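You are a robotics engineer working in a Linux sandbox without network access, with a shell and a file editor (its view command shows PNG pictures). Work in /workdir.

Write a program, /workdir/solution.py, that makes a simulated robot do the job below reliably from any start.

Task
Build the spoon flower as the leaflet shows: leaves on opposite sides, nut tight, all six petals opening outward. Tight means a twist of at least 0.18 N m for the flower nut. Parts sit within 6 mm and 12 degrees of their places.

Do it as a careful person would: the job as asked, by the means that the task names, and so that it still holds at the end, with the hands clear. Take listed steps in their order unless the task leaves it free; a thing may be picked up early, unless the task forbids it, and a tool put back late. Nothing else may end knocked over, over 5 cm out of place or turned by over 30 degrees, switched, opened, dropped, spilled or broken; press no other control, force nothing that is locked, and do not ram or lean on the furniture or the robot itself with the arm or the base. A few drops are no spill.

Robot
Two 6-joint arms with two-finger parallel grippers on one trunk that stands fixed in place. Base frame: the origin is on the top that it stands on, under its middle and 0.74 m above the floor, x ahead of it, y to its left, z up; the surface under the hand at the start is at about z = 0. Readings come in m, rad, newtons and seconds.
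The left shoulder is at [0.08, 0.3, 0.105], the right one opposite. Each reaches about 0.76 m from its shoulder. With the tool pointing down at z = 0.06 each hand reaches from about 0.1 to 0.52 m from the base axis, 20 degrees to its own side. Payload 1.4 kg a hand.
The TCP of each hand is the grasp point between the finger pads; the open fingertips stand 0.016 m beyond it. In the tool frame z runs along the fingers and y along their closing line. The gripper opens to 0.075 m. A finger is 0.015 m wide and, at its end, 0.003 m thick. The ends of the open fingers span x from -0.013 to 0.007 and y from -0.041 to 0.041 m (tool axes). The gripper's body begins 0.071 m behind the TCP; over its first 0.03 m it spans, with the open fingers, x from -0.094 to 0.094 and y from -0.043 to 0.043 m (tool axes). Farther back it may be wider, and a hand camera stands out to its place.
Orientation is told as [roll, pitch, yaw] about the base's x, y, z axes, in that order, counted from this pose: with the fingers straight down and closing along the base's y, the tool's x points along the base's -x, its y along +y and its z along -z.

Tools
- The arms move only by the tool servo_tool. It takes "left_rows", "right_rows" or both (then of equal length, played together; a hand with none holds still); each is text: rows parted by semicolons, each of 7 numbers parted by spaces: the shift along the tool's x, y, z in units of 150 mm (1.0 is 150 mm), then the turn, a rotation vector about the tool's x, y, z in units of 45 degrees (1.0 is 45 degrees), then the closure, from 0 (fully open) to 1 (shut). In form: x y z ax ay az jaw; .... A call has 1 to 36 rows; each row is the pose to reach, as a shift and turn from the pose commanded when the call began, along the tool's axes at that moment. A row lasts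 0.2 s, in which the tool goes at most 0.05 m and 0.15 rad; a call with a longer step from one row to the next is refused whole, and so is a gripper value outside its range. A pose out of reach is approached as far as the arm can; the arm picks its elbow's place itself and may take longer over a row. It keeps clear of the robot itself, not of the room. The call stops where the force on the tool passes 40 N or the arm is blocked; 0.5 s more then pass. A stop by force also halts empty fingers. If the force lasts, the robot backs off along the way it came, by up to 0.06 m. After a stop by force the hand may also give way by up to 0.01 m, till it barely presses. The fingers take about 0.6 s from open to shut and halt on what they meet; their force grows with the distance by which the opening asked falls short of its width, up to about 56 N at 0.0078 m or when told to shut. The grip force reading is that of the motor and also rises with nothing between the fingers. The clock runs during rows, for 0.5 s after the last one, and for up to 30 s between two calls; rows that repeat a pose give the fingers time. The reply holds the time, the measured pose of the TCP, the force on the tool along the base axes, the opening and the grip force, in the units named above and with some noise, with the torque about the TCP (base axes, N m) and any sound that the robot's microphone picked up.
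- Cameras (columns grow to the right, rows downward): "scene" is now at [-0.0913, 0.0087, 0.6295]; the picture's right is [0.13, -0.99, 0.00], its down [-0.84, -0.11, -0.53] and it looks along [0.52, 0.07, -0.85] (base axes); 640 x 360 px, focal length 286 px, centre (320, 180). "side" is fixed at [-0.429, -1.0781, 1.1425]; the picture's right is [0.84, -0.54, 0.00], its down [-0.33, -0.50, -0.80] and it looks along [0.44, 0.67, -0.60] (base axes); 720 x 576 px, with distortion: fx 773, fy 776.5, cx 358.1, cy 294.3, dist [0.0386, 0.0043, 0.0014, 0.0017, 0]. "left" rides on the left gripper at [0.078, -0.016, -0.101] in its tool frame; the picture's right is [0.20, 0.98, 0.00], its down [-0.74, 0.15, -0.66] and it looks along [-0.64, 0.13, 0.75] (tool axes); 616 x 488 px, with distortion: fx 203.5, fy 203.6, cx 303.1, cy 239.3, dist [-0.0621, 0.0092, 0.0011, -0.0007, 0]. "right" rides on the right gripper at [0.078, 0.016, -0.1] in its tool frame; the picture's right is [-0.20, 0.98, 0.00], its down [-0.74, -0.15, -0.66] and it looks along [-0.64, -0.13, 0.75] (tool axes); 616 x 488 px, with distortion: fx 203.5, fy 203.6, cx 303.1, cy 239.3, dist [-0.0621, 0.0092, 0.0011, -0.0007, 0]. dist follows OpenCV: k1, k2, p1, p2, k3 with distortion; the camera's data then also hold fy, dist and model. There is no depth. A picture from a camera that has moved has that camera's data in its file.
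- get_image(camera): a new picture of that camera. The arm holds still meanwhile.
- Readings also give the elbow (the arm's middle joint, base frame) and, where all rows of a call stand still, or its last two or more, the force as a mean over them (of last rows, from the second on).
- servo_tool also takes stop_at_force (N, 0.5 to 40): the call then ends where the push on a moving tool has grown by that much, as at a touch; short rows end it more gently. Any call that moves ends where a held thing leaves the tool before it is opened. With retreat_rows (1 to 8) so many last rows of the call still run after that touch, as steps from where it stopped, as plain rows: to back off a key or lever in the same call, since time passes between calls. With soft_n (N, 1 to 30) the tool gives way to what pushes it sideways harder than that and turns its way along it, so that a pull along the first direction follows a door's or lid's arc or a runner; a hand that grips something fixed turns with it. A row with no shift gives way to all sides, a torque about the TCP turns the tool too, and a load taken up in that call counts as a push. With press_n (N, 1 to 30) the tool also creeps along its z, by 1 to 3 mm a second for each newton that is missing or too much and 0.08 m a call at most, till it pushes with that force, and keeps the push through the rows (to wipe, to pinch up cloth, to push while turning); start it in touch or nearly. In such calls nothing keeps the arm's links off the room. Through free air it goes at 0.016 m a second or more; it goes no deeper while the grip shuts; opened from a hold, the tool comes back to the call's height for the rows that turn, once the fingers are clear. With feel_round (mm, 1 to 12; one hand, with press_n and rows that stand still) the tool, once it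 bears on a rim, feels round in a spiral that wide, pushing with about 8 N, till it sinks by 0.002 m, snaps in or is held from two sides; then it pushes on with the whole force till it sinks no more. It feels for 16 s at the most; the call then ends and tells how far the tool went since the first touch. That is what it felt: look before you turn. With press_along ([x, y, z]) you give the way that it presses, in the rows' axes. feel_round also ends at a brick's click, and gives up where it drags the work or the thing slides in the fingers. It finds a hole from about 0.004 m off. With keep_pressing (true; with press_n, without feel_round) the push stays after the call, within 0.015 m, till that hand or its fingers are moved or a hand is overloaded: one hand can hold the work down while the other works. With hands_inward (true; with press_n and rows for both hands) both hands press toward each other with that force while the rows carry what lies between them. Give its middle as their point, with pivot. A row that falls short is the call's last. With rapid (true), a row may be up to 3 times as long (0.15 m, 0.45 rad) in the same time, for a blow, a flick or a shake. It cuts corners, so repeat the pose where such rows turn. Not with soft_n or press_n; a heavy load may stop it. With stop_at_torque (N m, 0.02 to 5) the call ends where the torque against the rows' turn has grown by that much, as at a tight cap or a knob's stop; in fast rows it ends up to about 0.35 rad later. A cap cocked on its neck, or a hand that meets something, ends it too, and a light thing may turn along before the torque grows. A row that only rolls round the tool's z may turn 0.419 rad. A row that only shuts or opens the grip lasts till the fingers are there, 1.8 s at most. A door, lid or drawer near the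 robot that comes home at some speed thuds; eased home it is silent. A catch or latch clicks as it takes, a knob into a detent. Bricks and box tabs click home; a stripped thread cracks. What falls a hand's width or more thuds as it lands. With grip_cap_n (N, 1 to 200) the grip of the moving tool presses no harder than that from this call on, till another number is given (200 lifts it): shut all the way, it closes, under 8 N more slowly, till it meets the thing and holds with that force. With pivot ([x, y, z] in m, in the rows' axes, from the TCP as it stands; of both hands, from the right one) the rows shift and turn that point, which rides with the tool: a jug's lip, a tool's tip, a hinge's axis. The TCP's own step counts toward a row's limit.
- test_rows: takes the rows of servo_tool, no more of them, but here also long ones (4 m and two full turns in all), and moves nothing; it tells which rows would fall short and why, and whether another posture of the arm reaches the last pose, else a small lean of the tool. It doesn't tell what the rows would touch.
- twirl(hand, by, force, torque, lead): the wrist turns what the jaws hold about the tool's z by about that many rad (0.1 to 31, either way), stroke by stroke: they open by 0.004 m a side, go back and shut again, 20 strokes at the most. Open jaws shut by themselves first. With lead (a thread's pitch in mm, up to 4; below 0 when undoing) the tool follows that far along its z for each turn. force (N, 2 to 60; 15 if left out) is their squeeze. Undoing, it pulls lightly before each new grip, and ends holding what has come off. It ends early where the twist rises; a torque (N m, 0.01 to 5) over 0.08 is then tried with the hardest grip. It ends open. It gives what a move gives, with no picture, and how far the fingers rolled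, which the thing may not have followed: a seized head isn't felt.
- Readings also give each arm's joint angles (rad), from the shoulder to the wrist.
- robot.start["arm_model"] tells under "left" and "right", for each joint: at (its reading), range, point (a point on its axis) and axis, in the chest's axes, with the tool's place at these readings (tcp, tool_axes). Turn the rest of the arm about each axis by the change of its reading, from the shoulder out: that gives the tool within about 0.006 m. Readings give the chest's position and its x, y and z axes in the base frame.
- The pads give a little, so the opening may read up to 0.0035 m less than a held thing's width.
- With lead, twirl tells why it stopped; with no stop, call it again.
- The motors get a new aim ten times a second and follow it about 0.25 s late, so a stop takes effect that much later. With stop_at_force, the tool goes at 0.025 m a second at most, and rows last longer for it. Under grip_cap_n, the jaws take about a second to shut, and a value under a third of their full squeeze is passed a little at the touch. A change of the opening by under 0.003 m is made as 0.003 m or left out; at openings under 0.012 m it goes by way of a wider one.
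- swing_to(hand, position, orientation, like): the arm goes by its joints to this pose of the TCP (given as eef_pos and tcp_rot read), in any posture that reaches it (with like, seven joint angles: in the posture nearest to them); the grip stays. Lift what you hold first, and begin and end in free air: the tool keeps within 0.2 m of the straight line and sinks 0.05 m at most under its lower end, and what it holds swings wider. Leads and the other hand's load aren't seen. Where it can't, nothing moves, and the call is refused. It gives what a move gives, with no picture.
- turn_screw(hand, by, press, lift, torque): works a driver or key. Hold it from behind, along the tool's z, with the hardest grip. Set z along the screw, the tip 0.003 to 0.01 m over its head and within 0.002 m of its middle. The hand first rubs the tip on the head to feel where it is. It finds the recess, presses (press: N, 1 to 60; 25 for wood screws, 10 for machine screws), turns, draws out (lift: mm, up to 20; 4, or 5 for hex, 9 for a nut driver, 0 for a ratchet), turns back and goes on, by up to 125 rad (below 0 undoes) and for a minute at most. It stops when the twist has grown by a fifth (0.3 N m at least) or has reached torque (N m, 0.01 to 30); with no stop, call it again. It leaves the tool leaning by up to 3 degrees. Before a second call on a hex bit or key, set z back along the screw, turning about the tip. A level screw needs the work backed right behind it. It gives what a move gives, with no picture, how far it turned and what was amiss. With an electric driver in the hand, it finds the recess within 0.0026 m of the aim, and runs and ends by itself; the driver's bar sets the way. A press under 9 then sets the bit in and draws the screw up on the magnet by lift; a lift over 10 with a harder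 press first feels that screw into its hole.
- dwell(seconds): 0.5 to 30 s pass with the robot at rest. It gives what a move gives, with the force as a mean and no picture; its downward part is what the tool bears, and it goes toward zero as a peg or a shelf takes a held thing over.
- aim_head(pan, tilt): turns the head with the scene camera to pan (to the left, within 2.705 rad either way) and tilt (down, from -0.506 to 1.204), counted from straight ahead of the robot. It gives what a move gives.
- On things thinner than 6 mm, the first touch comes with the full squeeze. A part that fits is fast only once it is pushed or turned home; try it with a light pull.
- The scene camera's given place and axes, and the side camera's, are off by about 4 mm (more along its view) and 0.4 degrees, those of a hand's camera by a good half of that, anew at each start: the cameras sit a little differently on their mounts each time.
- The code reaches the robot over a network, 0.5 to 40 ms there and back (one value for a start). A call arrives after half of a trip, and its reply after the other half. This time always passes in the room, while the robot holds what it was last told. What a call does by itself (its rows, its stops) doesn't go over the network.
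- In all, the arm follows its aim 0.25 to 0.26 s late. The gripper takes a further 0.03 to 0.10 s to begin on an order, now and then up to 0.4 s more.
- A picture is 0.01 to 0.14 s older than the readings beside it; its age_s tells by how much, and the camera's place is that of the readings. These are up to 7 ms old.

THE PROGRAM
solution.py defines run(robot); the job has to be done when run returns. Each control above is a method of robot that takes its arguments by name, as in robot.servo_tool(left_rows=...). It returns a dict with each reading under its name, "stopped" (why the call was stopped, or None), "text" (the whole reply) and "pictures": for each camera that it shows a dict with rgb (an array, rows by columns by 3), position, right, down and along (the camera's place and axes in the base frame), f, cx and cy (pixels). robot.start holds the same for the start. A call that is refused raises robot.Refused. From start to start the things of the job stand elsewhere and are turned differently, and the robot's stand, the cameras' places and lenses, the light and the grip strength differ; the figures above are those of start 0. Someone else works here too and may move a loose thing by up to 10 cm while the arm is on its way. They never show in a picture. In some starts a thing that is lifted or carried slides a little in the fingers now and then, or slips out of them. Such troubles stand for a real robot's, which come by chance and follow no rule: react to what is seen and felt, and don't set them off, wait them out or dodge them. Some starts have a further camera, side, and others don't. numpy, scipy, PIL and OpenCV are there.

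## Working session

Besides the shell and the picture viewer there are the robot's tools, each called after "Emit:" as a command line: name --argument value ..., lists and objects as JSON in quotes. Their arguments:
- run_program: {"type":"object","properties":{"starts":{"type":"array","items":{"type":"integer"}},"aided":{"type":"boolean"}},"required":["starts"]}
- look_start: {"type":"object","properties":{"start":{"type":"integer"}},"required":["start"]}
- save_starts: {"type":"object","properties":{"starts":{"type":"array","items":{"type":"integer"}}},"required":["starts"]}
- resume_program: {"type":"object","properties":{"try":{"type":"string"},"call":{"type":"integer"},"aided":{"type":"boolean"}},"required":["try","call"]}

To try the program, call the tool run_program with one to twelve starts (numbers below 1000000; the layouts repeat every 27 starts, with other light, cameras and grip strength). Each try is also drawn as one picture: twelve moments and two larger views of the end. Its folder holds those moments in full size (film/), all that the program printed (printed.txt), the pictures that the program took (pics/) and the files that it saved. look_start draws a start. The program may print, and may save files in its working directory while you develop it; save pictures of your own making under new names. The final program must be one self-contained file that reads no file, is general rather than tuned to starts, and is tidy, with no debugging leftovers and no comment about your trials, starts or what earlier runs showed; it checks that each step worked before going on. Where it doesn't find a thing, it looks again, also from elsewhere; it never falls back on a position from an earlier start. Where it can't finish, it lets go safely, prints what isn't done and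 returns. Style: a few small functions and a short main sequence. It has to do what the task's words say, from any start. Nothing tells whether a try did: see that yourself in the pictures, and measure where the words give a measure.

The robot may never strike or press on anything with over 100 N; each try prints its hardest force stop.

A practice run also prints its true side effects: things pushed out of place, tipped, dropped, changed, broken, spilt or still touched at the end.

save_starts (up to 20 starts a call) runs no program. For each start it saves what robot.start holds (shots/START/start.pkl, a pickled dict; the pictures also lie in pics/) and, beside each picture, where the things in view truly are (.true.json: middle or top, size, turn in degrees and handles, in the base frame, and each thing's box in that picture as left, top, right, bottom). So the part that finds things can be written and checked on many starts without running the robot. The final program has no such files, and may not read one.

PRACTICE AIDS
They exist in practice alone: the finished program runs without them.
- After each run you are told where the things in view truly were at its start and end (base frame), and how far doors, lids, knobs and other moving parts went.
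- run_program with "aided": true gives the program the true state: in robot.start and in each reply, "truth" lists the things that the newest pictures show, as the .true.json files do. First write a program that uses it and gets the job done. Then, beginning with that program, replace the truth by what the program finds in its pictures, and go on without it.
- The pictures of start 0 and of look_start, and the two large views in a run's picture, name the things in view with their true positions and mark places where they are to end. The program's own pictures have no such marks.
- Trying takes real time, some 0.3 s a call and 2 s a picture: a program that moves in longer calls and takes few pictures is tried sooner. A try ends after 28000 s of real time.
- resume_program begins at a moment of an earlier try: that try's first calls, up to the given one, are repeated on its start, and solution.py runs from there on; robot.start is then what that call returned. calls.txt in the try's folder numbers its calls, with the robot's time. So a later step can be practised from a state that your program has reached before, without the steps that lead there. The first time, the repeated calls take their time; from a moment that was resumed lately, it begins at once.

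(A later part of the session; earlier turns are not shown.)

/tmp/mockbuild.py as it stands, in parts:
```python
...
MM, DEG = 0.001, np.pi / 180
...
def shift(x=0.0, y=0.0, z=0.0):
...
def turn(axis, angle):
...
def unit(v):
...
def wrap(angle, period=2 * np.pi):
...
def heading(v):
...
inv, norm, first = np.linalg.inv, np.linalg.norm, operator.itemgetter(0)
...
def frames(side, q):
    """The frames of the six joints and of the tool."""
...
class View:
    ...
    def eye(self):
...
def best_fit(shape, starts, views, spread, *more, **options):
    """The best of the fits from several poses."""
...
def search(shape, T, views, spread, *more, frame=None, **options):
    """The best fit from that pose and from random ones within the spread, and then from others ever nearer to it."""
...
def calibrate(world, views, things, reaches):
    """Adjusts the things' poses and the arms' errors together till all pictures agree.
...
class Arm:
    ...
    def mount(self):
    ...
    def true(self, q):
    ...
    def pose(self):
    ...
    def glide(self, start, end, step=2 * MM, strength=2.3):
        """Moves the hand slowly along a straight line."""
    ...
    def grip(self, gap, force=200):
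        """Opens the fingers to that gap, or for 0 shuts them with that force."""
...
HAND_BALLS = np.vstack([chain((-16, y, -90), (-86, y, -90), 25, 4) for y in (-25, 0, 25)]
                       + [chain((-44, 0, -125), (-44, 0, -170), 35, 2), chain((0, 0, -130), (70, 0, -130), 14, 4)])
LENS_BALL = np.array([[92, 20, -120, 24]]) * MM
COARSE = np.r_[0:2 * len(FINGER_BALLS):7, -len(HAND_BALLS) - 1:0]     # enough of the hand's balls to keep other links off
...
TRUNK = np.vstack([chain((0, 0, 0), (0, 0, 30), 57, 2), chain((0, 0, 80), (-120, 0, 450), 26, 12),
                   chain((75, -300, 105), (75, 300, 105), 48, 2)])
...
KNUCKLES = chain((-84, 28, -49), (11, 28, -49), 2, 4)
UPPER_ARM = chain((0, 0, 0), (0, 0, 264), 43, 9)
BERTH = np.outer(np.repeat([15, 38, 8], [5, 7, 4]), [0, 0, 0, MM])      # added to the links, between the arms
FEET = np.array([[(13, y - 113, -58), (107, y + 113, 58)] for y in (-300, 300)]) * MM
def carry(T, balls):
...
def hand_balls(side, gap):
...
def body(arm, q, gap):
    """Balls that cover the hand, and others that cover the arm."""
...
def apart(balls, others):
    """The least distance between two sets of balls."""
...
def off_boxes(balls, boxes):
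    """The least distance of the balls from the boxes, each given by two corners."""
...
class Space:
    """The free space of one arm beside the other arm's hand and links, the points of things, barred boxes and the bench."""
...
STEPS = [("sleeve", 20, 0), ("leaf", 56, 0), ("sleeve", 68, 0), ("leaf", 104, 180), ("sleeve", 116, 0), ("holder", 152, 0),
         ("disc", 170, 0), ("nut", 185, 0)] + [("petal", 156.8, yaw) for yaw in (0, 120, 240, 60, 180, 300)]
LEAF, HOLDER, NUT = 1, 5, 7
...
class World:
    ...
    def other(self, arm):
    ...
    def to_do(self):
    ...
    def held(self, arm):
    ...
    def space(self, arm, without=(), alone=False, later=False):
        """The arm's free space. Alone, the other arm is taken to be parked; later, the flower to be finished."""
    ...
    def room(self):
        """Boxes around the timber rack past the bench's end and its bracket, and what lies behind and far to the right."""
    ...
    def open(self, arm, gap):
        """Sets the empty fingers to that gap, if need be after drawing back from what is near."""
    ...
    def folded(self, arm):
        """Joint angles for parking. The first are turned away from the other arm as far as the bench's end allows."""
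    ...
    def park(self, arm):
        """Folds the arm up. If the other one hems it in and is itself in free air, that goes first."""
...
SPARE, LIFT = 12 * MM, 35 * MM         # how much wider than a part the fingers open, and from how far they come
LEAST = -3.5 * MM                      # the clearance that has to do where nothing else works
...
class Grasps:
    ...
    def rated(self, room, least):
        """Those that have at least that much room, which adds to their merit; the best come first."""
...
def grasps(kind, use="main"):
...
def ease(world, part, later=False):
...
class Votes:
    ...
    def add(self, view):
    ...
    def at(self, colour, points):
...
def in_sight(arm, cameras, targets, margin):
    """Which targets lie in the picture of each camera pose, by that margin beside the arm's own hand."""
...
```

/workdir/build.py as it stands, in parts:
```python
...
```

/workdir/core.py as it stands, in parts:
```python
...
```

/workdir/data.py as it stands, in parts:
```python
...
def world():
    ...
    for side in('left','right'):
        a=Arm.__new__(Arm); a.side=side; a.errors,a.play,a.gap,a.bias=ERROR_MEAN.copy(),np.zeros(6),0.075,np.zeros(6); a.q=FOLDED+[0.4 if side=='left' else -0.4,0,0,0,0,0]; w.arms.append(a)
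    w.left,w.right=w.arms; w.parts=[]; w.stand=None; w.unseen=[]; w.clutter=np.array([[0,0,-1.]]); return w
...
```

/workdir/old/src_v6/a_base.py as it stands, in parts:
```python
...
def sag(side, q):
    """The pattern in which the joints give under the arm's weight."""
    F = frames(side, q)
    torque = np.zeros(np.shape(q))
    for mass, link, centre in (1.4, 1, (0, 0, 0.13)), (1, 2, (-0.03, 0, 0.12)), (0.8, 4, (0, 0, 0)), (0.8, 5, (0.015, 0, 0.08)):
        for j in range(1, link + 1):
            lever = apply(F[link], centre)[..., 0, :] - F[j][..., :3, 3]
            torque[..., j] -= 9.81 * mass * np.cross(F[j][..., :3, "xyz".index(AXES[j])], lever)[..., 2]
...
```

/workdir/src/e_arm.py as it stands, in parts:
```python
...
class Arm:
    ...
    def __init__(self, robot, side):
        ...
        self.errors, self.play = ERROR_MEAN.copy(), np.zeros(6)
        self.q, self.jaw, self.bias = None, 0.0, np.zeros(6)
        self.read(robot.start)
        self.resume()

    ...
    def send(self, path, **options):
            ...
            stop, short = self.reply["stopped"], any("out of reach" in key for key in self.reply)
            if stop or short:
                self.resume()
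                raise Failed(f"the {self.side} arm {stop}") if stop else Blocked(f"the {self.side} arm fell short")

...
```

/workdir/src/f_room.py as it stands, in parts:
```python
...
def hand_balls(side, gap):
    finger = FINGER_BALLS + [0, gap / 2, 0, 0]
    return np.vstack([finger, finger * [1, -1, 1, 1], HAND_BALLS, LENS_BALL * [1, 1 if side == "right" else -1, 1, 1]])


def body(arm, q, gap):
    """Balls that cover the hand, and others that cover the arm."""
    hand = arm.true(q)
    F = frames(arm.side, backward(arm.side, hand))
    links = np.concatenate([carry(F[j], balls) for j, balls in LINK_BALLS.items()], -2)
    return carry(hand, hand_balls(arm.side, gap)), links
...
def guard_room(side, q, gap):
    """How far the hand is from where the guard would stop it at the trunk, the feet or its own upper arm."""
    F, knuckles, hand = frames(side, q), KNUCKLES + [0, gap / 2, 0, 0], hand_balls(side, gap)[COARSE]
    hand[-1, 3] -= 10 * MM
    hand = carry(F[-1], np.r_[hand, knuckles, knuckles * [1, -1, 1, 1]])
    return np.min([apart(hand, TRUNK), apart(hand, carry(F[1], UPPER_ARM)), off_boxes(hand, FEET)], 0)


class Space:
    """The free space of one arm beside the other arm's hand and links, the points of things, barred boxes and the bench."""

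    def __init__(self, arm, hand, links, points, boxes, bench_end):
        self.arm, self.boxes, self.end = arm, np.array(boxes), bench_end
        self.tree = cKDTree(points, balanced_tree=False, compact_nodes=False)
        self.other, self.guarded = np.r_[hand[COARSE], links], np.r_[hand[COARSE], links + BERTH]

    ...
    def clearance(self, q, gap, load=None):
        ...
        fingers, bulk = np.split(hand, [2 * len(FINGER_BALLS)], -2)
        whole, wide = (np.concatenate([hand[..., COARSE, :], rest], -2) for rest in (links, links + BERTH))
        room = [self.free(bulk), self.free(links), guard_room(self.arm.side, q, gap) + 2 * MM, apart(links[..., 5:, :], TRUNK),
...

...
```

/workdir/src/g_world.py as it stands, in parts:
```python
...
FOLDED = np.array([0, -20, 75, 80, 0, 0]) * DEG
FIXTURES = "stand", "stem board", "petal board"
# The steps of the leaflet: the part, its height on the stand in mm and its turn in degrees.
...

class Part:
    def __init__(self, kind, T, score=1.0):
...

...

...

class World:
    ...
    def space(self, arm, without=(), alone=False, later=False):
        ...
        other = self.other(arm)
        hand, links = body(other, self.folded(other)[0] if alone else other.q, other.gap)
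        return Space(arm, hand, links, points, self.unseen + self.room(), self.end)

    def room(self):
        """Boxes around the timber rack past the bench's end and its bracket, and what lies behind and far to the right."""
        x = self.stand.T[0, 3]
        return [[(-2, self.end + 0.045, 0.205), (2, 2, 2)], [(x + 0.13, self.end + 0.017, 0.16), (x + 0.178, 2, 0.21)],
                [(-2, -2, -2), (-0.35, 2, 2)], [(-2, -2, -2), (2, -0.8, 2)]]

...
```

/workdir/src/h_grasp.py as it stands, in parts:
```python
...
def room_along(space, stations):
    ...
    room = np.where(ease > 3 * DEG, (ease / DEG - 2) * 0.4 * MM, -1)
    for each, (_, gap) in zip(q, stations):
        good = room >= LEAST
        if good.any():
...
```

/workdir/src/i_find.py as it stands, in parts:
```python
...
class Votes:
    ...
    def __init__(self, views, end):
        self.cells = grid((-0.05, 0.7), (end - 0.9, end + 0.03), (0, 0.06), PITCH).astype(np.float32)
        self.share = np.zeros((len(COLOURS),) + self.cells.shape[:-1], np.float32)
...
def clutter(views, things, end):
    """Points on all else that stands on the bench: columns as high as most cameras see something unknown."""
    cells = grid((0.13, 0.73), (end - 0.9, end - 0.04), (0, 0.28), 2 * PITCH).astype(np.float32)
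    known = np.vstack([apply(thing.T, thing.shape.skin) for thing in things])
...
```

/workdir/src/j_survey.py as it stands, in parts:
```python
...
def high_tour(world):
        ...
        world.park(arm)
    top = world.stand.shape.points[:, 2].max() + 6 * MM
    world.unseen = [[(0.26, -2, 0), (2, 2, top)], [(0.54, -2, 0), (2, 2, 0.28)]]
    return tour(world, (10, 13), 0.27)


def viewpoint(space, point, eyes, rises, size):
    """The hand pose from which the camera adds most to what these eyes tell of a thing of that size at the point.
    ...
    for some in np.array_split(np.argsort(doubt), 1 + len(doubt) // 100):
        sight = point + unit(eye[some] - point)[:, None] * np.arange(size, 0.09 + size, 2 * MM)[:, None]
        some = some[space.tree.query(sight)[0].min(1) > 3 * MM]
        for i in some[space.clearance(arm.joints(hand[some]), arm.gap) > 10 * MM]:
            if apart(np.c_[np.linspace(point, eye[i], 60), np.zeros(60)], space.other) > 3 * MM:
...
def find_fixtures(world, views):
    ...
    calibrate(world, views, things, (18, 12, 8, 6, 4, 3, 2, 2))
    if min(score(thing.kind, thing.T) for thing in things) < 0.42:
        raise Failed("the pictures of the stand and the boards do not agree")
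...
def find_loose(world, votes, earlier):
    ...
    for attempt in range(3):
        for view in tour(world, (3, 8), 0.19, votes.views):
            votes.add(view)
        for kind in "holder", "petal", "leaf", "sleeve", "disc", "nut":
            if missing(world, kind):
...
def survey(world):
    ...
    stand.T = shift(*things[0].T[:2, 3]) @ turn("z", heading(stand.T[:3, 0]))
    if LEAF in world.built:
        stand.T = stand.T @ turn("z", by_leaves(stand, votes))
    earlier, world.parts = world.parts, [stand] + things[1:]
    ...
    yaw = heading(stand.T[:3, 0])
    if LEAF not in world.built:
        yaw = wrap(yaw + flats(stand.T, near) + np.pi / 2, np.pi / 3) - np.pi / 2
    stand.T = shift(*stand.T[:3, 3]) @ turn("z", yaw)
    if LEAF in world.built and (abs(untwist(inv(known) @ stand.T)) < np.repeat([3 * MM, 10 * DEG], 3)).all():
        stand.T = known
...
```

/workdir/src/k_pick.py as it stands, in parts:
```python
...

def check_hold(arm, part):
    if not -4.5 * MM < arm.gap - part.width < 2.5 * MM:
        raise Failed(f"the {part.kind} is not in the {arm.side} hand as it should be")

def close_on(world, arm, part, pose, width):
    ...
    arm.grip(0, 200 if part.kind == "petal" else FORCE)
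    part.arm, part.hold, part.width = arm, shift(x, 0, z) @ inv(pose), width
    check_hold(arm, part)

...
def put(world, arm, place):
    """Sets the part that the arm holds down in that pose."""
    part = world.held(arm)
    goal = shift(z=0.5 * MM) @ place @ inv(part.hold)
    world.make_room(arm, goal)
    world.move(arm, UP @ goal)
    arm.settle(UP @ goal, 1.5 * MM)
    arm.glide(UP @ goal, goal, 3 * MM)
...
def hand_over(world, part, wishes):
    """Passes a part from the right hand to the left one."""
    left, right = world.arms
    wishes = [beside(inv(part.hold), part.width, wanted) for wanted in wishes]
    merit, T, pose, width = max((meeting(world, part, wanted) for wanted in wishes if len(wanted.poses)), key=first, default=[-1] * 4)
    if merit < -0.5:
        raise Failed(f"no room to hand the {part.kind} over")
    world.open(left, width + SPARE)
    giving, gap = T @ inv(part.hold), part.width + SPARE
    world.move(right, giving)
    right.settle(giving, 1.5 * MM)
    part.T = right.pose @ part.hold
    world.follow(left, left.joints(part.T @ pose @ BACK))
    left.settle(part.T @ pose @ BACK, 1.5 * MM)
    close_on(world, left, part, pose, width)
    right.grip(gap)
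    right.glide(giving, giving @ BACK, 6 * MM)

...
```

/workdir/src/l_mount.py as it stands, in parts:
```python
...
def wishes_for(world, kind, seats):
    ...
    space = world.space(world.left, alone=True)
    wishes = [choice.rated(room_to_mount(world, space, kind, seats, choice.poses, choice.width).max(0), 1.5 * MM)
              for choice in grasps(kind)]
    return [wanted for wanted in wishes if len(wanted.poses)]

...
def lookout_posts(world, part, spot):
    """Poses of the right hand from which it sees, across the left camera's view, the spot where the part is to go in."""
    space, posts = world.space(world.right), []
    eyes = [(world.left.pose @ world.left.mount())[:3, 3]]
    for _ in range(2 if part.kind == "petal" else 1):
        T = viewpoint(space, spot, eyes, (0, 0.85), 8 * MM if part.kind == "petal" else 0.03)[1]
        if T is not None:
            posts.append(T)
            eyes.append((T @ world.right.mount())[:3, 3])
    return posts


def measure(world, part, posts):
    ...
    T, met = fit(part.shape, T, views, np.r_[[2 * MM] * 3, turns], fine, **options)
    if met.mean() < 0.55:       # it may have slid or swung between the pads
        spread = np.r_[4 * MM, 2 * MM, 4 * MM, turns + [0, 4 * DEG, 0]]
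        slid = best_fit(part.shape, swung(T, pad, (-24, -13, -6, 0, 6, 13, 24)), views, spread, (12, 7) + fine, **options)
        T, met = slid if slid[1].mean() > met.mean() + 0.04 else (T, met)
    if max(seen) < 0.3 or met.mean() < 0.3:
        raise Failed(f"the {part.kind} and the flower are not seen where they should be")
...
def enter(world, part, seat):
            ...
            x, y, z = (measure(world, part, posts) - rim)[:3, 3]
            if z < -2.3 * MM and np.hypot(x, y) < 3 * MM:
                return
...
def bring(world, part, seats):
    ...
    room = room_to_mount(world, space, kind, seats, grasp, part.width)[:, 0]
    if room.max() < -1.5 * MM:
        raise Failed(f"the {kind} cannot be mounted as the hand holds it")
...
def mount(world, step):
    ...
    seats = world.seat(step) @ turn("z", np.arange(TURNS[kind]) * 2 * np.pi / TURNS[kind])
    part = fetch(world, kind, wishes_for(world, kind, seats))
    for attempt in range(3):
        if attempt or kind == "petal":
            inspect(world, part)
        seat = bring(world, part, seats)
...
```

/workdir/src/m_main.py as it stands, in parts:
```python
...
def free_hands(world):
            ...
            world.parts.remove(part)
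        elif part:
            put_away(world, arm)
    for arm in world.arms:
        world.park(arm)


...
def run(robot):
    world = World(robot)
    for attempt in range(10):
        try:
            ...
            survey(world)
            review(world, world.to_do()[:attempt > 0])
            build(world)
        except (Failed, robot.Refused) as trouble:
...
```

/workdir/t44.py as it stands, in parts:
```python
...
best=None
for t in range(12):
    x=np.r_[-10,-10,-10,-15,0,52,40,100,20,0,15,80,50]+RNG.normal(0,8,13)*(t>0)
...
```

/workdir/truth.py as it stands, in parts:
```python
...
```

```bash
cd /workdir; cp -r src old/src_v11b; cat ed.py; cat > e1.py <<'E'
from ed import *
# unmapped area
sub('g','''        """Boxes around the timber rack past the bench's end and its bracket, and what lies behind and far to the right."""
        x = self.stand.T[0, 3]
        return [[(-2, self.end + 0.045, 0.205), (2, 2, 2)], [(x + 0.13, self.end + 0.017, 0.16), (x + 0.178, 2, 0.21)],
                [(-2, -2, -2), (-0.35, 2, 2)], [(-2, -2, -2), (2, -0.8, 2)]]''',
'''        """Boxes around the timber rack past the bench's end and its bracket, and around all that is never looked at."""
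        x = self.stand.T[0, 3]
        return [[(-2, self.end + 0.045, 0.205), (2, 2, 2)], [(x + 0.13, self.end + 0.017, 0.16), (x + 0.178, 2, 0.21)],
                [(-2, -2, -2), (-0.35, 2, 2)], [(-2, -2, -2), (2, -0.8, 2)]] + taken_up(self.end - MAPPED, 0.195)''')
sub('g','''class Part:''','''def taken_up(y, height):
    """Boxes around what may stand on the bench right of that y: low things, ones of that height and, at the back, leaflets."""
    return [[(x, -2, 0), (2, y, top)] for x, top in ((0.13, 0.045), (0.26, height), (0.54, 0.28))]


class Part:''')
sub('g','''FIXTURES = "stand"''','''MAPPED = 0.9                            # how much of the bench is looked at, from its left end
FIXTURES = "stand"''')
sub('i','(end - 0.9, end + 0.03)','(end - MAPPED, end + 0.03)')
sub('i','(end - 0.9, end - 0.04)','(end - MAPPED, end - 0.04)')
sub('j','''    top = world.stand.shape.points[:, 2].max() + 6 * MM
    world.unseen = [[(0.26, -2, 0), (2, 2, top)], [(0.54, -2, 0), (2, 2, 0.28)]]
''','''    world.unseen = taken_up(2, world.stand.shape.points[:, 2].max() + 6 * MM)
''')
# survey
sub('j','''for thing in things) < 0.42:''','''for thing in things) < (0.3 if world.built else 0.42):      # parts hide the stem''')
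sub('j','''        for view in tour(world, (3, 8), 0.19, votes.views):
            votes.add(view)
''','''        views = tour(world, (3, 8), 0.19, votes.views)
        calibrate(world, votes.views + views, world.parts, (12, 10, 8, 6, 4, 3, 2))
        for view in views:
            votes.add(view)
''')
sub('j','''    if LEAF in world.built:
        stand.T = stand.T @ turn("z", by_leaves(stand, votes))''','''    if LEAF in world.built and norm(stand.T - known) > 5 * MM:
        stand.T = stand.T @ turn("z", by_leaves(stand, votes))''')
sub('j','''def viewpoint(space''','''def unhidden(space, point, eyes, size):
    """From which of these eyes no other thing hides one of that size at the point."""
    sight = point + unit(eyes - point)[..., None, :] * np.arange(size, 0.09 + size, 2 * MM)[:, None]
    return space.tree.query(sight)[0].min(-1) > 3 * MM


def viewpoint(space''')
sub('j','''        sight = point + unit(eye[some] - point)[:, None] * np.arange(size, 0.09 + size, 2 * MM)[:, None]
        some = some[space.tree.query(sight)[0].min(1) > 3 * MM]
''','''        some = some[unhidden(space, point, eye[some], size)]
''')
# guard
sub('f','''    return np.vstack([finger, finger * [1, -1, 1, 1], HAND_BALLS, LENS_BALL * [1, 1 if side == "right" else -1, 1, 1]])
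''','''    return np.vstack([finger, finger * [1, -1, 1, 1], HAND_BALLS, LENS_BALL * [1, 1 if side == "right" else -1, 1, 1]])


def guarded_balls(side, gap):
    """The hand as the guard takes it."""
    knuckles = KNUCKLES + [0, gap / 2, 0, 0]
    return np.r_[knuckles, knuckles * [1, -1, 1, 1], hand_balls(side, gap)[COARSE]]
''')
sub('f','''    F, knuckles, hand = frames(side, q), KNUCKLES + [0, gap / 2, 0, 0], hand_balls(side, gap)[COARSE]
    hand[-1, 3] -= 10 * MM
    hand = carry(F[-1], np.r_[hand, knuckles, knuckles * [1, -1, 1, 1]])
    return np.min([apart(hand, TRUNK), apart(hand, carry(F[1], UPPER_ARM)), off_boxes(hand, FEET)], 0)''',
'''    F = frames(side, q)
    hand = carry(F[-1], guarded_balls(side, gap))
    trunk = apart(hand, TRUNK)
    hand[..., -1, 3] -= 10 * MM
    return np.min([trunk, apart(hand, carry(F[1], UPPER_ARM)), off_boxes(hand, FEET)], 0)''')
sub('f','''    """The free space of one arm beside the other arm's hand and links, the points of things, barred boxes and the bench."""

    def __init__(self, arm, hand, links, points, boxes, bench_end):''','''    """The free space of one arm beside the other one at those joint angles, the points of things, barred boxes and the bench."""

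    def __init__(self, arm, other, q, points, boxes, bench_end):''')
sub('f','''        self.other, self.guarded = np.r_[hand[COARSE], links], np.r_[hand[COARSE], links + BERTH]''',
'''        hand, links = carry(other.true(q), guarded_balls(other.side, other.gap)), body(other, q, other.gap)[1]
        self.other, self.guarded = np.r_[hand, links], np.r_[hand, links + BERTH]''')
sub('f','''        whole, wide = (np.concatenate([hand[..., COARSE, :], rest], -2) for rest in (links, links + BERTH))''',
'''        hand = carry(self.arm.true(q), guarded_balls(self.arm.side, gap))
        whole, wide = (np.concatenate([hand, rest], -2) for rest in (links, links + BERTH))''')
sub('g','''        hand, links = body(other, self.folded(other)[0] if alone else other.q, other.gap)
        return Space(arm, hand, links, points, self.unseen + self.room(), self.end)''',
'''        return Space(arm, other, self.folded(other)[0] if alone else other.q, points, self.unseen + self.room(), self.end)''')
sub('e','''        self.q, self.jaw, self.bias = None, 0.0, np.zeros(6)
''','''        self.q, self.jaw, self.bias = None, 0.0, np.zeros(6)
        self.refused = []               # joint angles that it was not allowed to reach
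''')
sub('e','''            if stop or short:
''','''            self.refused += [path[-1]] * short
            if stop or short:
''')
sub('h','''    for each, (_, gap) in zip(q, stations):
''','''    for refused in space.arm.refused:
        room[abs(np.array(q) - refused).max(-1).min(0) < 6 * DEG] = -1
    for each, (_, gap) in zip(q, stations):
''')
# mounting
sub('l','''    wishes = [choice.rated(room_to_mount(world, space, kind, seats, choice.poses, choice.width).max(0), 1.5 * MM)
              for choice in grasps(kind)]
''','''    rooms = [room_to_mount(world, space, kind, seats, choice.poses, choice.width).max(0) for choice in grasps(kind)]
    least = np.clip(np.concatenate(rooms).max() - 1.5 * MM, LEAST, 1.5 * MM)
    wishes = [choice.rated(room, least) for choice, room in zip(grasps(kind), rooms)]
''')
sub('l','''    if room.max() < -1.5 * MM:''','''    if room.max() < LEAST:''')
sub('l','''    space, posts = world.space(world.right), []
    eyes = [(world.left.pose @ world.left.mount())[:3, 3]]
    for _ in range(2 if part.kind == "petal" else 1):
        T = viewpoint(space, spot, eyes, (0, 0.85), 8 * MM if part.kind == "petal" else 0.03)[1]
        if T is not None:
            posts.append(T)
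            eyes.append((T @ world.right.mount())[:3, 3])
    return posts
''','''    left, right = world.arms
    camera, (count, size) = left.pose @ left.mount(), (2, 8 * MM) if part.kind == "petal" else (1, 0.03)
    plain, wary, posts = world.space(right), world.space(right), []
    hand = carry(shift(z=-5 * MM) @ left.pose, np.r_[guarded_balls("left", left.gap), part.load()[::5]] + [0, 0, 0, 8 * MM])
    wary.guarded = np.r_[wary.guarded, hand, np.c_[np.linspace(spot, camera[:3, 3], 12), np.zeros(12)]]
    hidden = count > 1 and not (unhidden(plain, spot, camera[:3, 3], size) and in_sight(left, camera[None], spot, MM))
    eyes = [] if hidden else [camera[:3, 3]]
    for _ in range(count):
        best, risky = (viewpoint(space, spot, eyes, (0, 0.85), size) for space in (wary, plain))
        T = (best if best[0] < 3 * risky[0] else risky)[1]
        if T is not None:
            posts.append(T)
            eyes.append((T @ right.mount())[:3, 3])
    return posts
''')
sub('l','''    if met.mean() < 0.55:       # it may have slid or swung between the pads
        spread = np.r_[4 * MM, 2 * MM, 4 * MM, turns + [0, 4 * DEG, 0]]
        slid = best_fit(part.shape, swung(T, pad, (-24, -13, -6, 0, 6, 13, 24)), views, spread, (12, 7) + fine, **options)
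        T, met = slid if slid[1].mean() > met.mean() + 0.04 else (T, met)
''','''    if met.mean() < 0.57:       # it may have slid, swung or rocked between the pads
        spread = np.r_[4 * MM, 2 * MM, 4 * MM, turns + [0, 4 * DEG, 0]]
        fits = [best_fit(part.shape, swung(T, pad, (-24, -13, -6, 0, 6, 13, 24)), views, spread, (12, 7) + fine, **options)]
        if part.kind == "petal":
            fits.append(search(part.shape, T, views, np.repeat([1.2 * MM, 2.5 * DEG], 3), fine[1:], **options))
        slid = max(fits, key=lambda each: each[1].mean())
        T, met = slid if slid[1].mean() > met.mean() + 0.035 else (T, met)
''')
sub('l','''    part = fetch(world, kind, wishes_for(world, kind, seats))
''','''    part = fetch(world, kind, wishes_for(world, kind, seats))
    if world.right.gap > 0.035:         # narrow, it can look on from nearer by
        world.open(world.right, 0.02)
''')
sub('l','np.hypot(x, y) < 3 * MM','np.hypot(x, y) < 3.2 * MM')
# hand-over failure, free hands
sub('k','''def check_hold(arm, part):
    if not -4.5 * MM < arm.gap - part.width < 2.5 * MM:
''','''def grips(arm, width):
    return -4.5 * MM < arm.gap - width < 2.5 * MM


def check_hold(arm, part):
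    if part.arm is not arm or not grips(arm, part.width):
''')
sub('k','''    part.arm, part.hold, part.width = arm, shift(x, 0, z) @ inv(pose), width
''','''    if grips(arm, width) or not giver:
        part.arm, part.hold, part.width = arm, shift(x, 0, z) @ inv(pose), width
''')
sub('m','''        elif part:
            put_away(world, arm)
    for arm in world.arms:
        world.park(arm)
''','''        elif arm.jaw == 1 and not part:
            arm.grip(arm.gap + SPARE / 2)
            arm.glide(arm.pose, arm.pose @ BACK, 5 * MM)
    for arm in filter(world.held, world.arms):
        put_away(world, arm)
    for arm in world.arms:
        world.park(arm)
''')
sub('m','''    if LEAF not in world.built:
        choose_sides(world)
    for part''','''    if LEAF not in world.built:
        choose_sides(world)
    review(world, [step for step in world.to_do()[:1] if missing(world, STEPS[step][0])])     # its part may be on already
    for part''')
sub('m','''            review(world, world.to_do()[:attempt > 0])
''','')
sub('m','range(10)','range(12)')
E
python3 e1.py && grep -n "Space(" *.py | head; sed -i 's/a.errors,a.play,a.gap,a.bias=ERROR_MEAN.copy()/a.refused=[]; a.errors,a.play,a.gap,a.bias=ERROR_MEAN.copy()/' data.py; cat mocks.sh; ls mock*.py; wc -l mock*.py
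```

```text
def sub(f,a,b,n=1):
    f=f if '/' in f or f.endswith('.py') else [x for x in __import__('glob').glob('/workdir/src/*.py') if x.split('/')[-1].startswith(f+'_')][0]
    s=open(f).read(); assert s.count(a)>=1,(f,a); assert n!=1 or s.count(a)==1,(f,a,s.count(a)); open(f,'w').write(s.replace(a,b))
e1.py:79:        return Space(arm, hand, links, points, self.unseen + self.room(), self.end)''',
e1.py:80:'''        return Space(arm, other, self.folded(other)[0] if alone else other.q, points, self.unseen + self.room(), self.end)''')
solution.py:899:        return Space(arm, hand, links, points, self.unseen + self.room(), self.end)
#!/bin/bash
# mocks.sh RUN... : dry runs, two at a time, from a frozen dev build
export OMP_NUM_THREADS=1; cd /workdir; python3 - <<'PY'
import build
open('/tmp/mockbuild.py','w').write(build.text('\n\n'+open('/workdir/dev2.py').read()))
PY
one(){ rm -rf /tmp/m/$1; mkdir -p /tmp/m/$1; cd /tmp/m/$1; timeout 900 python3 /workdir/mock4.py $1 > out.txt 2>&1; }
export -f one; printf '%s\n' "$@" | xargs -P2 -I{} bash -c 'one {}'
for r in "$@"; do echo "== $r: takes $(grep -c ' take ' /tmp/m/$r/log.txt) puts $(grep -c ' put ' /tmp/m/$r/log.txt) overs $(grep -c 'hand over' /tmp/m/$r/log.txt)"; grep -E "FAILED" /tmp/m/$r/log.txt | cut -c1-200; tail -4 /tmp/m/$r/out.txt | cut -c1-200; done
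mock.py
mock2.py
mock3.py
mock4.py
  34 mock.py
   8 mock2.py
  12 mock3.py
  29 mock4.py
  83 total
```

```bash
cd /workdir; python3 - <<'E'
from ed import *
sub('m','''        part = world.held(arm)
        if part and arm.gap < 1.2 * MM:
            world.parts.remove(part)
        elif arm.jaw == 1 and not part:
''','''        part, gripping = world.held(arm), arm.jaw == 1 and arm.gap > 1.2 * MM
        if part and not gripping:
            world.parts.remove(part)
        elif gripping and not part:
''')
E
cat > t56.py <<'E'
"""posts at recorded enter states"""
from data import *
import sys,core
_v=core.viewpoint; D=[]
def vp(*a): r=_v(*a); D.append(r[0]); return r
core.viewpoint=vp
for run in sys.argv[1:]:
    for f in sorted(glob.glob(f'/workdir/runs/{run}/enter*.pkl'),key=lambda f:int(f.split('enter')[-1][:-4])):
        w=restore(f); p=w.held(w.left); step=len(w.built)
        if step not in(1,5) and step<8: continue
        w.right.gap=min(w.right.gap,0.02); D.clear(); spot=(w.left.pose@p.hold)[:3,3]-[0,0,7*MM]; t=time.time(); P=lookout_posts(w,p,spot)
        hl=body(w.left,w.left.q,w.left.gap)[0]; ld=carry(w.left.pose,p.load())
        out=[f'd{norm((T@w.right.mount())[:3,3]-spot):.2f} az{wrap(heading((T@w.right.mount())[:3,3]-spot)-heading((w.left.pose@p.hold)[:3,0]))/DEG:.0f} gap{apart(carry(T,hand_balls("right",w.right.gap)),np.r_[hl,ld])/MM:.0f}' for T in P]
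        print(run[9:],step,round(heading((w.left.pose@p.hold)[:3,0])/DEG),round(p.width/MM),(np.array(D)*1e3).round().astype(int),out,round(time.time()-t,1),flush=True)
E
export OMP_NUM_THREADS=1; (timeout 500 python3 t56.py 057_start88 057_start101 057_start92 > /tmp/a.txt 2>&1 & timeout 500 python3 t56.py 057_start86 057_start95 057_start83 > /tmp/b.txt 2>&1; wait); cat /tmp/a.txt /tmp/b.txt | tr -d "',"
```

```text
88 1 -90 18 [140 155] [d0.31 az4 gap51] 0.4
88 5 -30 47 [127 138] [d0.30 az-44 gap77] 0.3
88 8 -35 36 [295 297 157 116] [d0.25 az-44 gap80 d0.25 az-92 gap85] 0.6
/workdir/t56.py:14: RuntimeWarning: invalid value encountered in cast
  print(run[9:]stepround(heading((w.left.pose@p.hold)[:30])/DEG)round(p.width/MM)(np.array(D)*1e3).round().astype(int)outround(time.time()-t1)flush=True)
88 9 85 36 [-9223372036854775808 -9223372036854775808 -9223372036854775808 -9223372036854775808] [] 0.6
88 10 -155 7 [142 148  96  98] [d0.27 az60 gap46 d0.22 az90 gap63] 0.6
101 1 -91 18 [57 51] [d0.17 az-38 gap30] 0.3
101 5 -91 47 [57 65] [d0.14 az-27 gap44] 0.3
101 8 -99 7 [71 44 51 49] [d0.21 az11 gap63 d0.19 az-2 gap68] 0.8
101 9 21 36 [261 270 117 139] [d0.19 az-72 gap27 d0.20 az-117 gap30] 0.8
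101 10 141 36 [67 49 43 42] [d0.16 az105 gap60 d0.14 az114 gap66] 0.7
101 11 -39 36 [224 222  64  57] [d0.11 az-59 gap36 d0.16 az-40 gap61] 0.7
101 12 81 7 [252 254 182  94] [d0.17 az129 gap45 d0.20 az133 gap71] 0.7
101 13 -159 36 [74 86 57 55] [d0.17 az68 gap72 d0.14 az51 gap65] 0.8
92 1 -32 18 [74 67] [d0.22 az-56 gap36] 0.3
92 5 -151 47 [81 78] [d0.25 az68 gap127] 0.3
92 8 -154 7 [89 75 41 46] [d0.14 az19 gap74 d0.16 az110 gap37] 0.6
86 1 -90 18 [48 43] [d0.13 az-9 gap32] 0.4
86 5 -90 47 [52 43] [d0.14 az-13 gap36] 0.3
86 8 -92 36 [222 222  28  30] [d0.10 az-22 gap41 d0.11 az66 gap37] 0.7
86 9 28 7 [54 51 26 26] [d0.11 az-129 gap33 d0.13 az-45 gap35] 0.7
86 10 148 7 [84 80 53 59] [d0.19 az98 gap42 d0.16 az59 gap54] 0.9
86 11 -32 36 [222 222  28  37] [d0.10 az-84 gap43 d0.11 az16 gap45] 0.7
86 12 87 7 [88 95 56 47] [d0.22 az-118 gap40 d0.18 az123 gap47] 0.8
95 1 -90 18 [43 46] [d0.12 az-29 gap34] 0.4
95 5 90 47 [49 44] [d0.15 az134 gap47] 0.3
95 8 87 7 [77 58 43 37] [d0.19 az-118 gap93 d0.13 az128 gap27] 0.5
95 9 -152 7 [57 51 30 26] [d0.13 az116 gap77 d0.13 az15 gap52] 0.7
95 10 -33 36 [222 222  36  31] [d0.10 az-105 gap42 d0.14 az-8 gap43] 0.7
95 11 148 7 [224 222  58  42] [d0.11 az80 gap41 d0.15 az42 gap42] 0.7
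83 1 -91 18 [57 49] [d0.14 az-17 gap36] 0.3
83 5 -151 47 [76 46] [d0.23 az63 gap77] 0.3
83 8 -155 36 [77 80 53 50] [d0.17 az68 gap32 d0.24 az118 gap87] 0.6
83 9 -35 36 [229 229  63  50] [d0.13 az-98 gap53 d0.19 az-35 gap29] 0.6
83 10 85 7 [126 124 100  64] [d0.18 az119 gap36 d0.18 az113 gap31] 0.5
83 11 -95 7 [61 73 48 44] [d0.18 az1 gap67 d0.20 az-14 gap65] 0.7
```

```bash
cd /workdir; cat mock4.py; time ./mocks.sh 057_start88 057_start92 057_start83 057_start86
```

```text
"""full-flow dry run from a survey dump, with perception stubbed: python3 mock4.py 039_start17"""
import sys,runpy,os,time,pickle; sys.path.insert(0,'/workdir')
from mock import Mock
import numpy as np
folder=sys.argv[1]; s=int(folder.split('start')[1]); m=Mock(s%27); G=runpy.run_path('/tmp/mockbuild.py'); G=G['run'].__globals__
S=pickle.load(open(f'/workdir/runs/{folder}/survey0.pkl','rb')); m.truth=S['truth']
def survey(w):
    if w.parts: print('second survey'); sys.exit()
    w.clutter=S['clutter']; w.parts=[G['Part'](k,T,s) for k,T,s,*_ in S['parts']]; w.stand=w.parts[0]; w.stand.T=G['shift'](*w.stand.T[:3,3])@G['turn']('z',-np.pi/2)
    for a,e in zip(w.arms,S['errors']): a.errors=e
G['survey']=survey; G['bench_end']=lambda v:S['end']; G['fit']=lambda shape,T,*a,**k:(T,np.full(9,.8))
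G['Arm'].press=lambda s,T,p,f:s.send([s.joints(G['shift'](z=-0.004)@T)]*3)
_fs=G['firm_stroke']; G['firm_stroke']=lambda *a:(_fs(*a),0.3)[1]
G['swung']=lambda T,*a:[T]
_st=m.servo_tool
def servo(**k):
    r=_st(**k); w=G['WORLD'][0]
    for a in w.arms:
        if a.jaw==1: m.gap[a.side]=r[a.side+'_finger_gap']=W.get(a.side,0.025)
    if 'stop_at_torque' in k:
        W['n']=W.get('n',0)+1
        if W['n']>4: r['stopped']='torque'
    return r
m.servo_tool=servo; W={}
_c=G['close_on']
def close_on(w,a,p,pose,width): W[a.side]=width; _c(w,a,p,pose,width)
G['close_on']=close_on
import cProfile; t=time.time(); cProfile.runctx('G["run"](m)',globals(),{},'prof'); print('calls',m.calls,'sim',m.t,'real',time.time()-t)
import resource; print('MB',resource.getrusage(0).ru_maxrss//1024)
== 057_start88: takes 19 puts 5 overs 3
The flower is built.
calls 809 sim 2285.900000000006 real 106.8720498085022
MB 219
== 057_start92: takes 19 puts 6 overs 3
  131 c938 v168 FAILED in better_place no way to move a petal ['better_place'] [] []
Trouble: no way to move a petal.
second survey
calls 773 sim 2174.7000000000057 real 131.97857904434204
MB 223
== 057_start83: takes 19 puts 5 overs 4
The flower is built.
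calls 857 sim 2446.100000000008 real 101.53929471969604
MB 221
== 057_start86: takes 23 puts 9 overs 4
The flower is built.
calls 919 sim 2636.5000000000086 real 144.17109990119934
MB 221
real	4m39.981s
user	7m53.333s
sys	0m1.500s
```

```bash
cd /workdir; tail -5 /tmp/m/057_start92/log.txt | cut -c1-200; cat t40.py; OMP_NUM_THREADS=1 python3 t48.py /tmp/m/057_start92/fail938.pkl && echo ok
```

```text
  105 c938 v168    closer 166l0.13 167l0.15 1
  105 c938 v168   confirm 12 True [] [-0. -0.  0.  0.  0.  0.] true-seen [ -37.97  109.23 -180.41] yaw -44.0/30 tilt 61/0.0
  105 c938 v168   mounted 10
  105 c938 v168 MOUNT 13 petal
  131 c938 v168 FAILED in better_place no way to move a petal ['better_place'] [] []
"""ease of all parts in dumps or (by truth) in layouts"""
from show import *
from truth import things
def comps(sp,q,gap):
    hand, links = body(sp.arm, q, gap)
    fingers, bulk = np.split(hand, [2 * len(FINGER_BALLS)], -2)
    whole= np.concatenate([hand[..., COARSE, :], links], -2) 
    inside=off_boxes(whole,sp.boxes)[...,None]
    return np.stack([sp.free(bulk)-8*MM, sp.free(links)-8*MM, guard_room(sp.arm.side,q,gap)-6*MM, apart(links[..., 5:, :], TRUNK)-8*MM, inside.min(-1)-8*MM, sp.free(fingers),(slack(q)/DEG-2)*.4*MM],-1)
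def why(w,p,n=1,later=False):
    for arm in w.arms:
        sp=w.space(arm,[p],alone=True,later=later)
        for ch in grasps(p.kind)+grasps(p.kind,'other')+grasps(p.kind,'odd'):
            P=p.T@ch.poses; C=np.min([comps(sp,arm.joints(shift(z=l)@P),ch.width+SPARE) for l in (0,LIFT/3,LIFT)],0)
            for i in np.argsort(-C.min(1))[:n]:
                if C[i].min()>-0.005: print('   ',arm.side,ch.width,'bulk links guard linkT inside fing slack',(C[i]/MM).clip(-99,99).round(),'tilt',round(np.arccos(-P[i,2,2])/DEG),'q',(arm.joints(P[i])/DEG).round())
def layout(s):
    """world from the truth alone"""
    w=world(); w.built={}; T=list(things(s)); st=[t for t in T if t['name']=='flower stand'][0]; w.end=st['centre'][1]+0.305; w.tight=False
    for f in glob.glob(f'runs/05[02]_start*/survey0.pkl'):
        if int(f.split('start')[1].split('/')[0])%27==s: T+=pickle.load(open(f,'rb'))['truth']
    w.stand=Part('stand',shift(*st['centre'][:2])@turn('z',-np.pi/2)); w.parts=[w.stand]
    for n,k in ('stem parts board','stem board'),('petal board','petal board'):
        t=[t for t in T if t['name']==n]
        w.parts.append(Part(k,shift(*t[0]['centre'][:2])@turn('z',t[0]['yaw']*DEG) if t else shift(-1,0,0)))
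    for t in T:
        if t['name'] in NAME and all(norm(p.middle-t['centre'])>0.006 for p in w.parts): k,P=truth_pose(t); w.parts.append(Part(k,shift(z=MM)@P))
    x,y=st['centre'][:2]; w.clutter=np.vstack([grid((x+0.2+z*0.35,x+0.2+z*0.35),(y-0.21,y+0.21),(z,z),0.006).reshape(-1,3) for z in np.arange(0,0.265,0.006)]); return w
if __name__=='__main__':
    for r in sys.argv[1:]:
        w=restore(pickle.load(open(folder_of(r)+'/survey0.pkl','rb'))) if '_' in r else layout(int(r)); E=[ease(w,p) for p in w.parts[3:]]; print(r,(np.array(E)/MM).round(),flush=True)
        for p,e in zip(w.parts[3:],E):
            if e<-0.008: print('  ',p.kind,(p.middle/MM).round(),round(e/MM) if e>-1 else None); why(w,p)
ok
```

View /workdir/v/a.png

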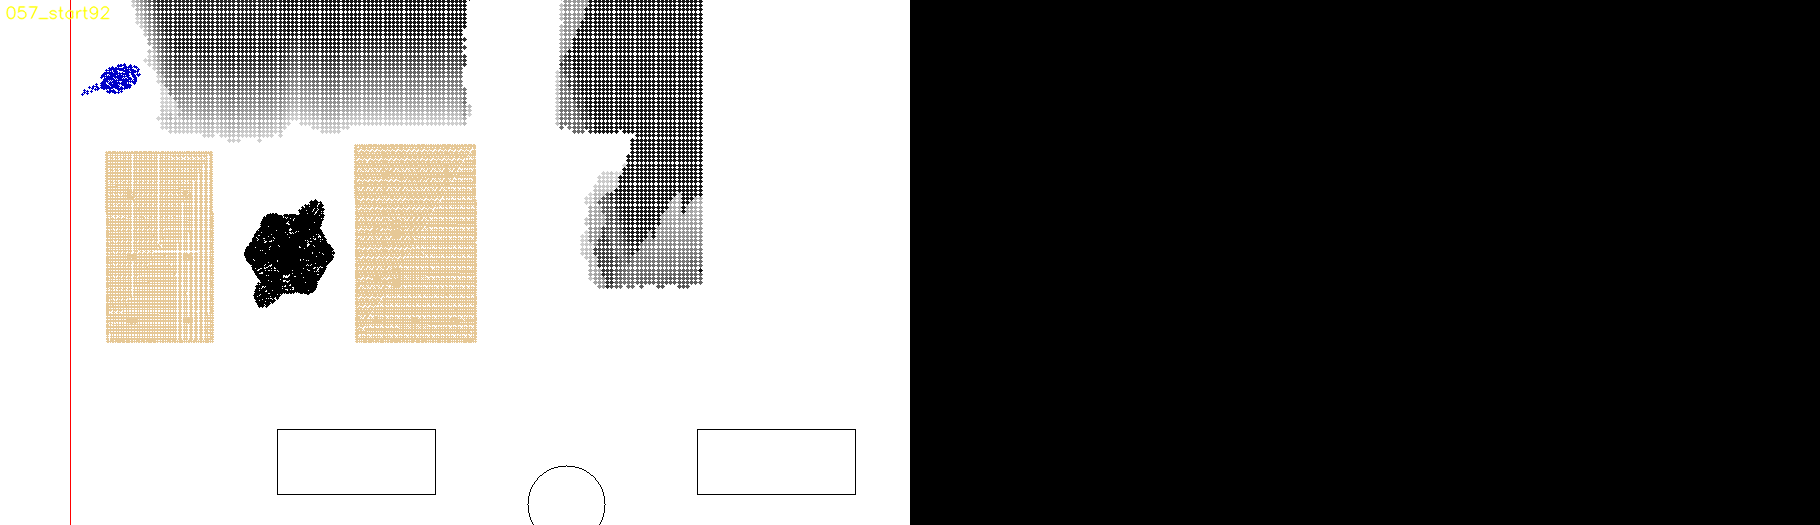

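```bash
cd /workdir; cat > t57.py <<'E'
from t40 import *
w=restore(sys.argv[1])
for p in w.parts[3:]:
    print(p.kind,(p.middle/MM).round(),'ease',round(ease(w,p)/MM,1) if ease(w,p)>-1 else None); why(w,p)
E
OMP_NUM_THREADS=1 python3 t57.py /tmp/m/057_start92/fail938.pkl; grep -E " take| put|better" /tmp/m/057_start92/log.txt | head -8 | cut -c1-120
```

```text
petal [603. 651.   3.] ease None
    6 c12 v3   better place left 1
    6 c12 v3   take left disc [269.19 454.36   3.58] tilt 4 rel 4 merit 4.4
    6 c22 v4   put left [173.2   15.54   0.  ]
    9 c29 v4   take left sleeve [417.42 196.34  27.92] tilt 45 rel 45 merit 11.6
   13 c83 v13   take left leaf [181.5   78.09  11.75] tilt 12 rel 25 merit 9.2
   18 c132 v22   take left sleeve [225.19 373.61  17.77] tilt 45 rel 45 merit 11.6
   23 c184 v31   better place left 1
   23 c184 v31   take left leaf [140.64 386.88  11.46] tilt 10 rel 15 merit 4.4
```

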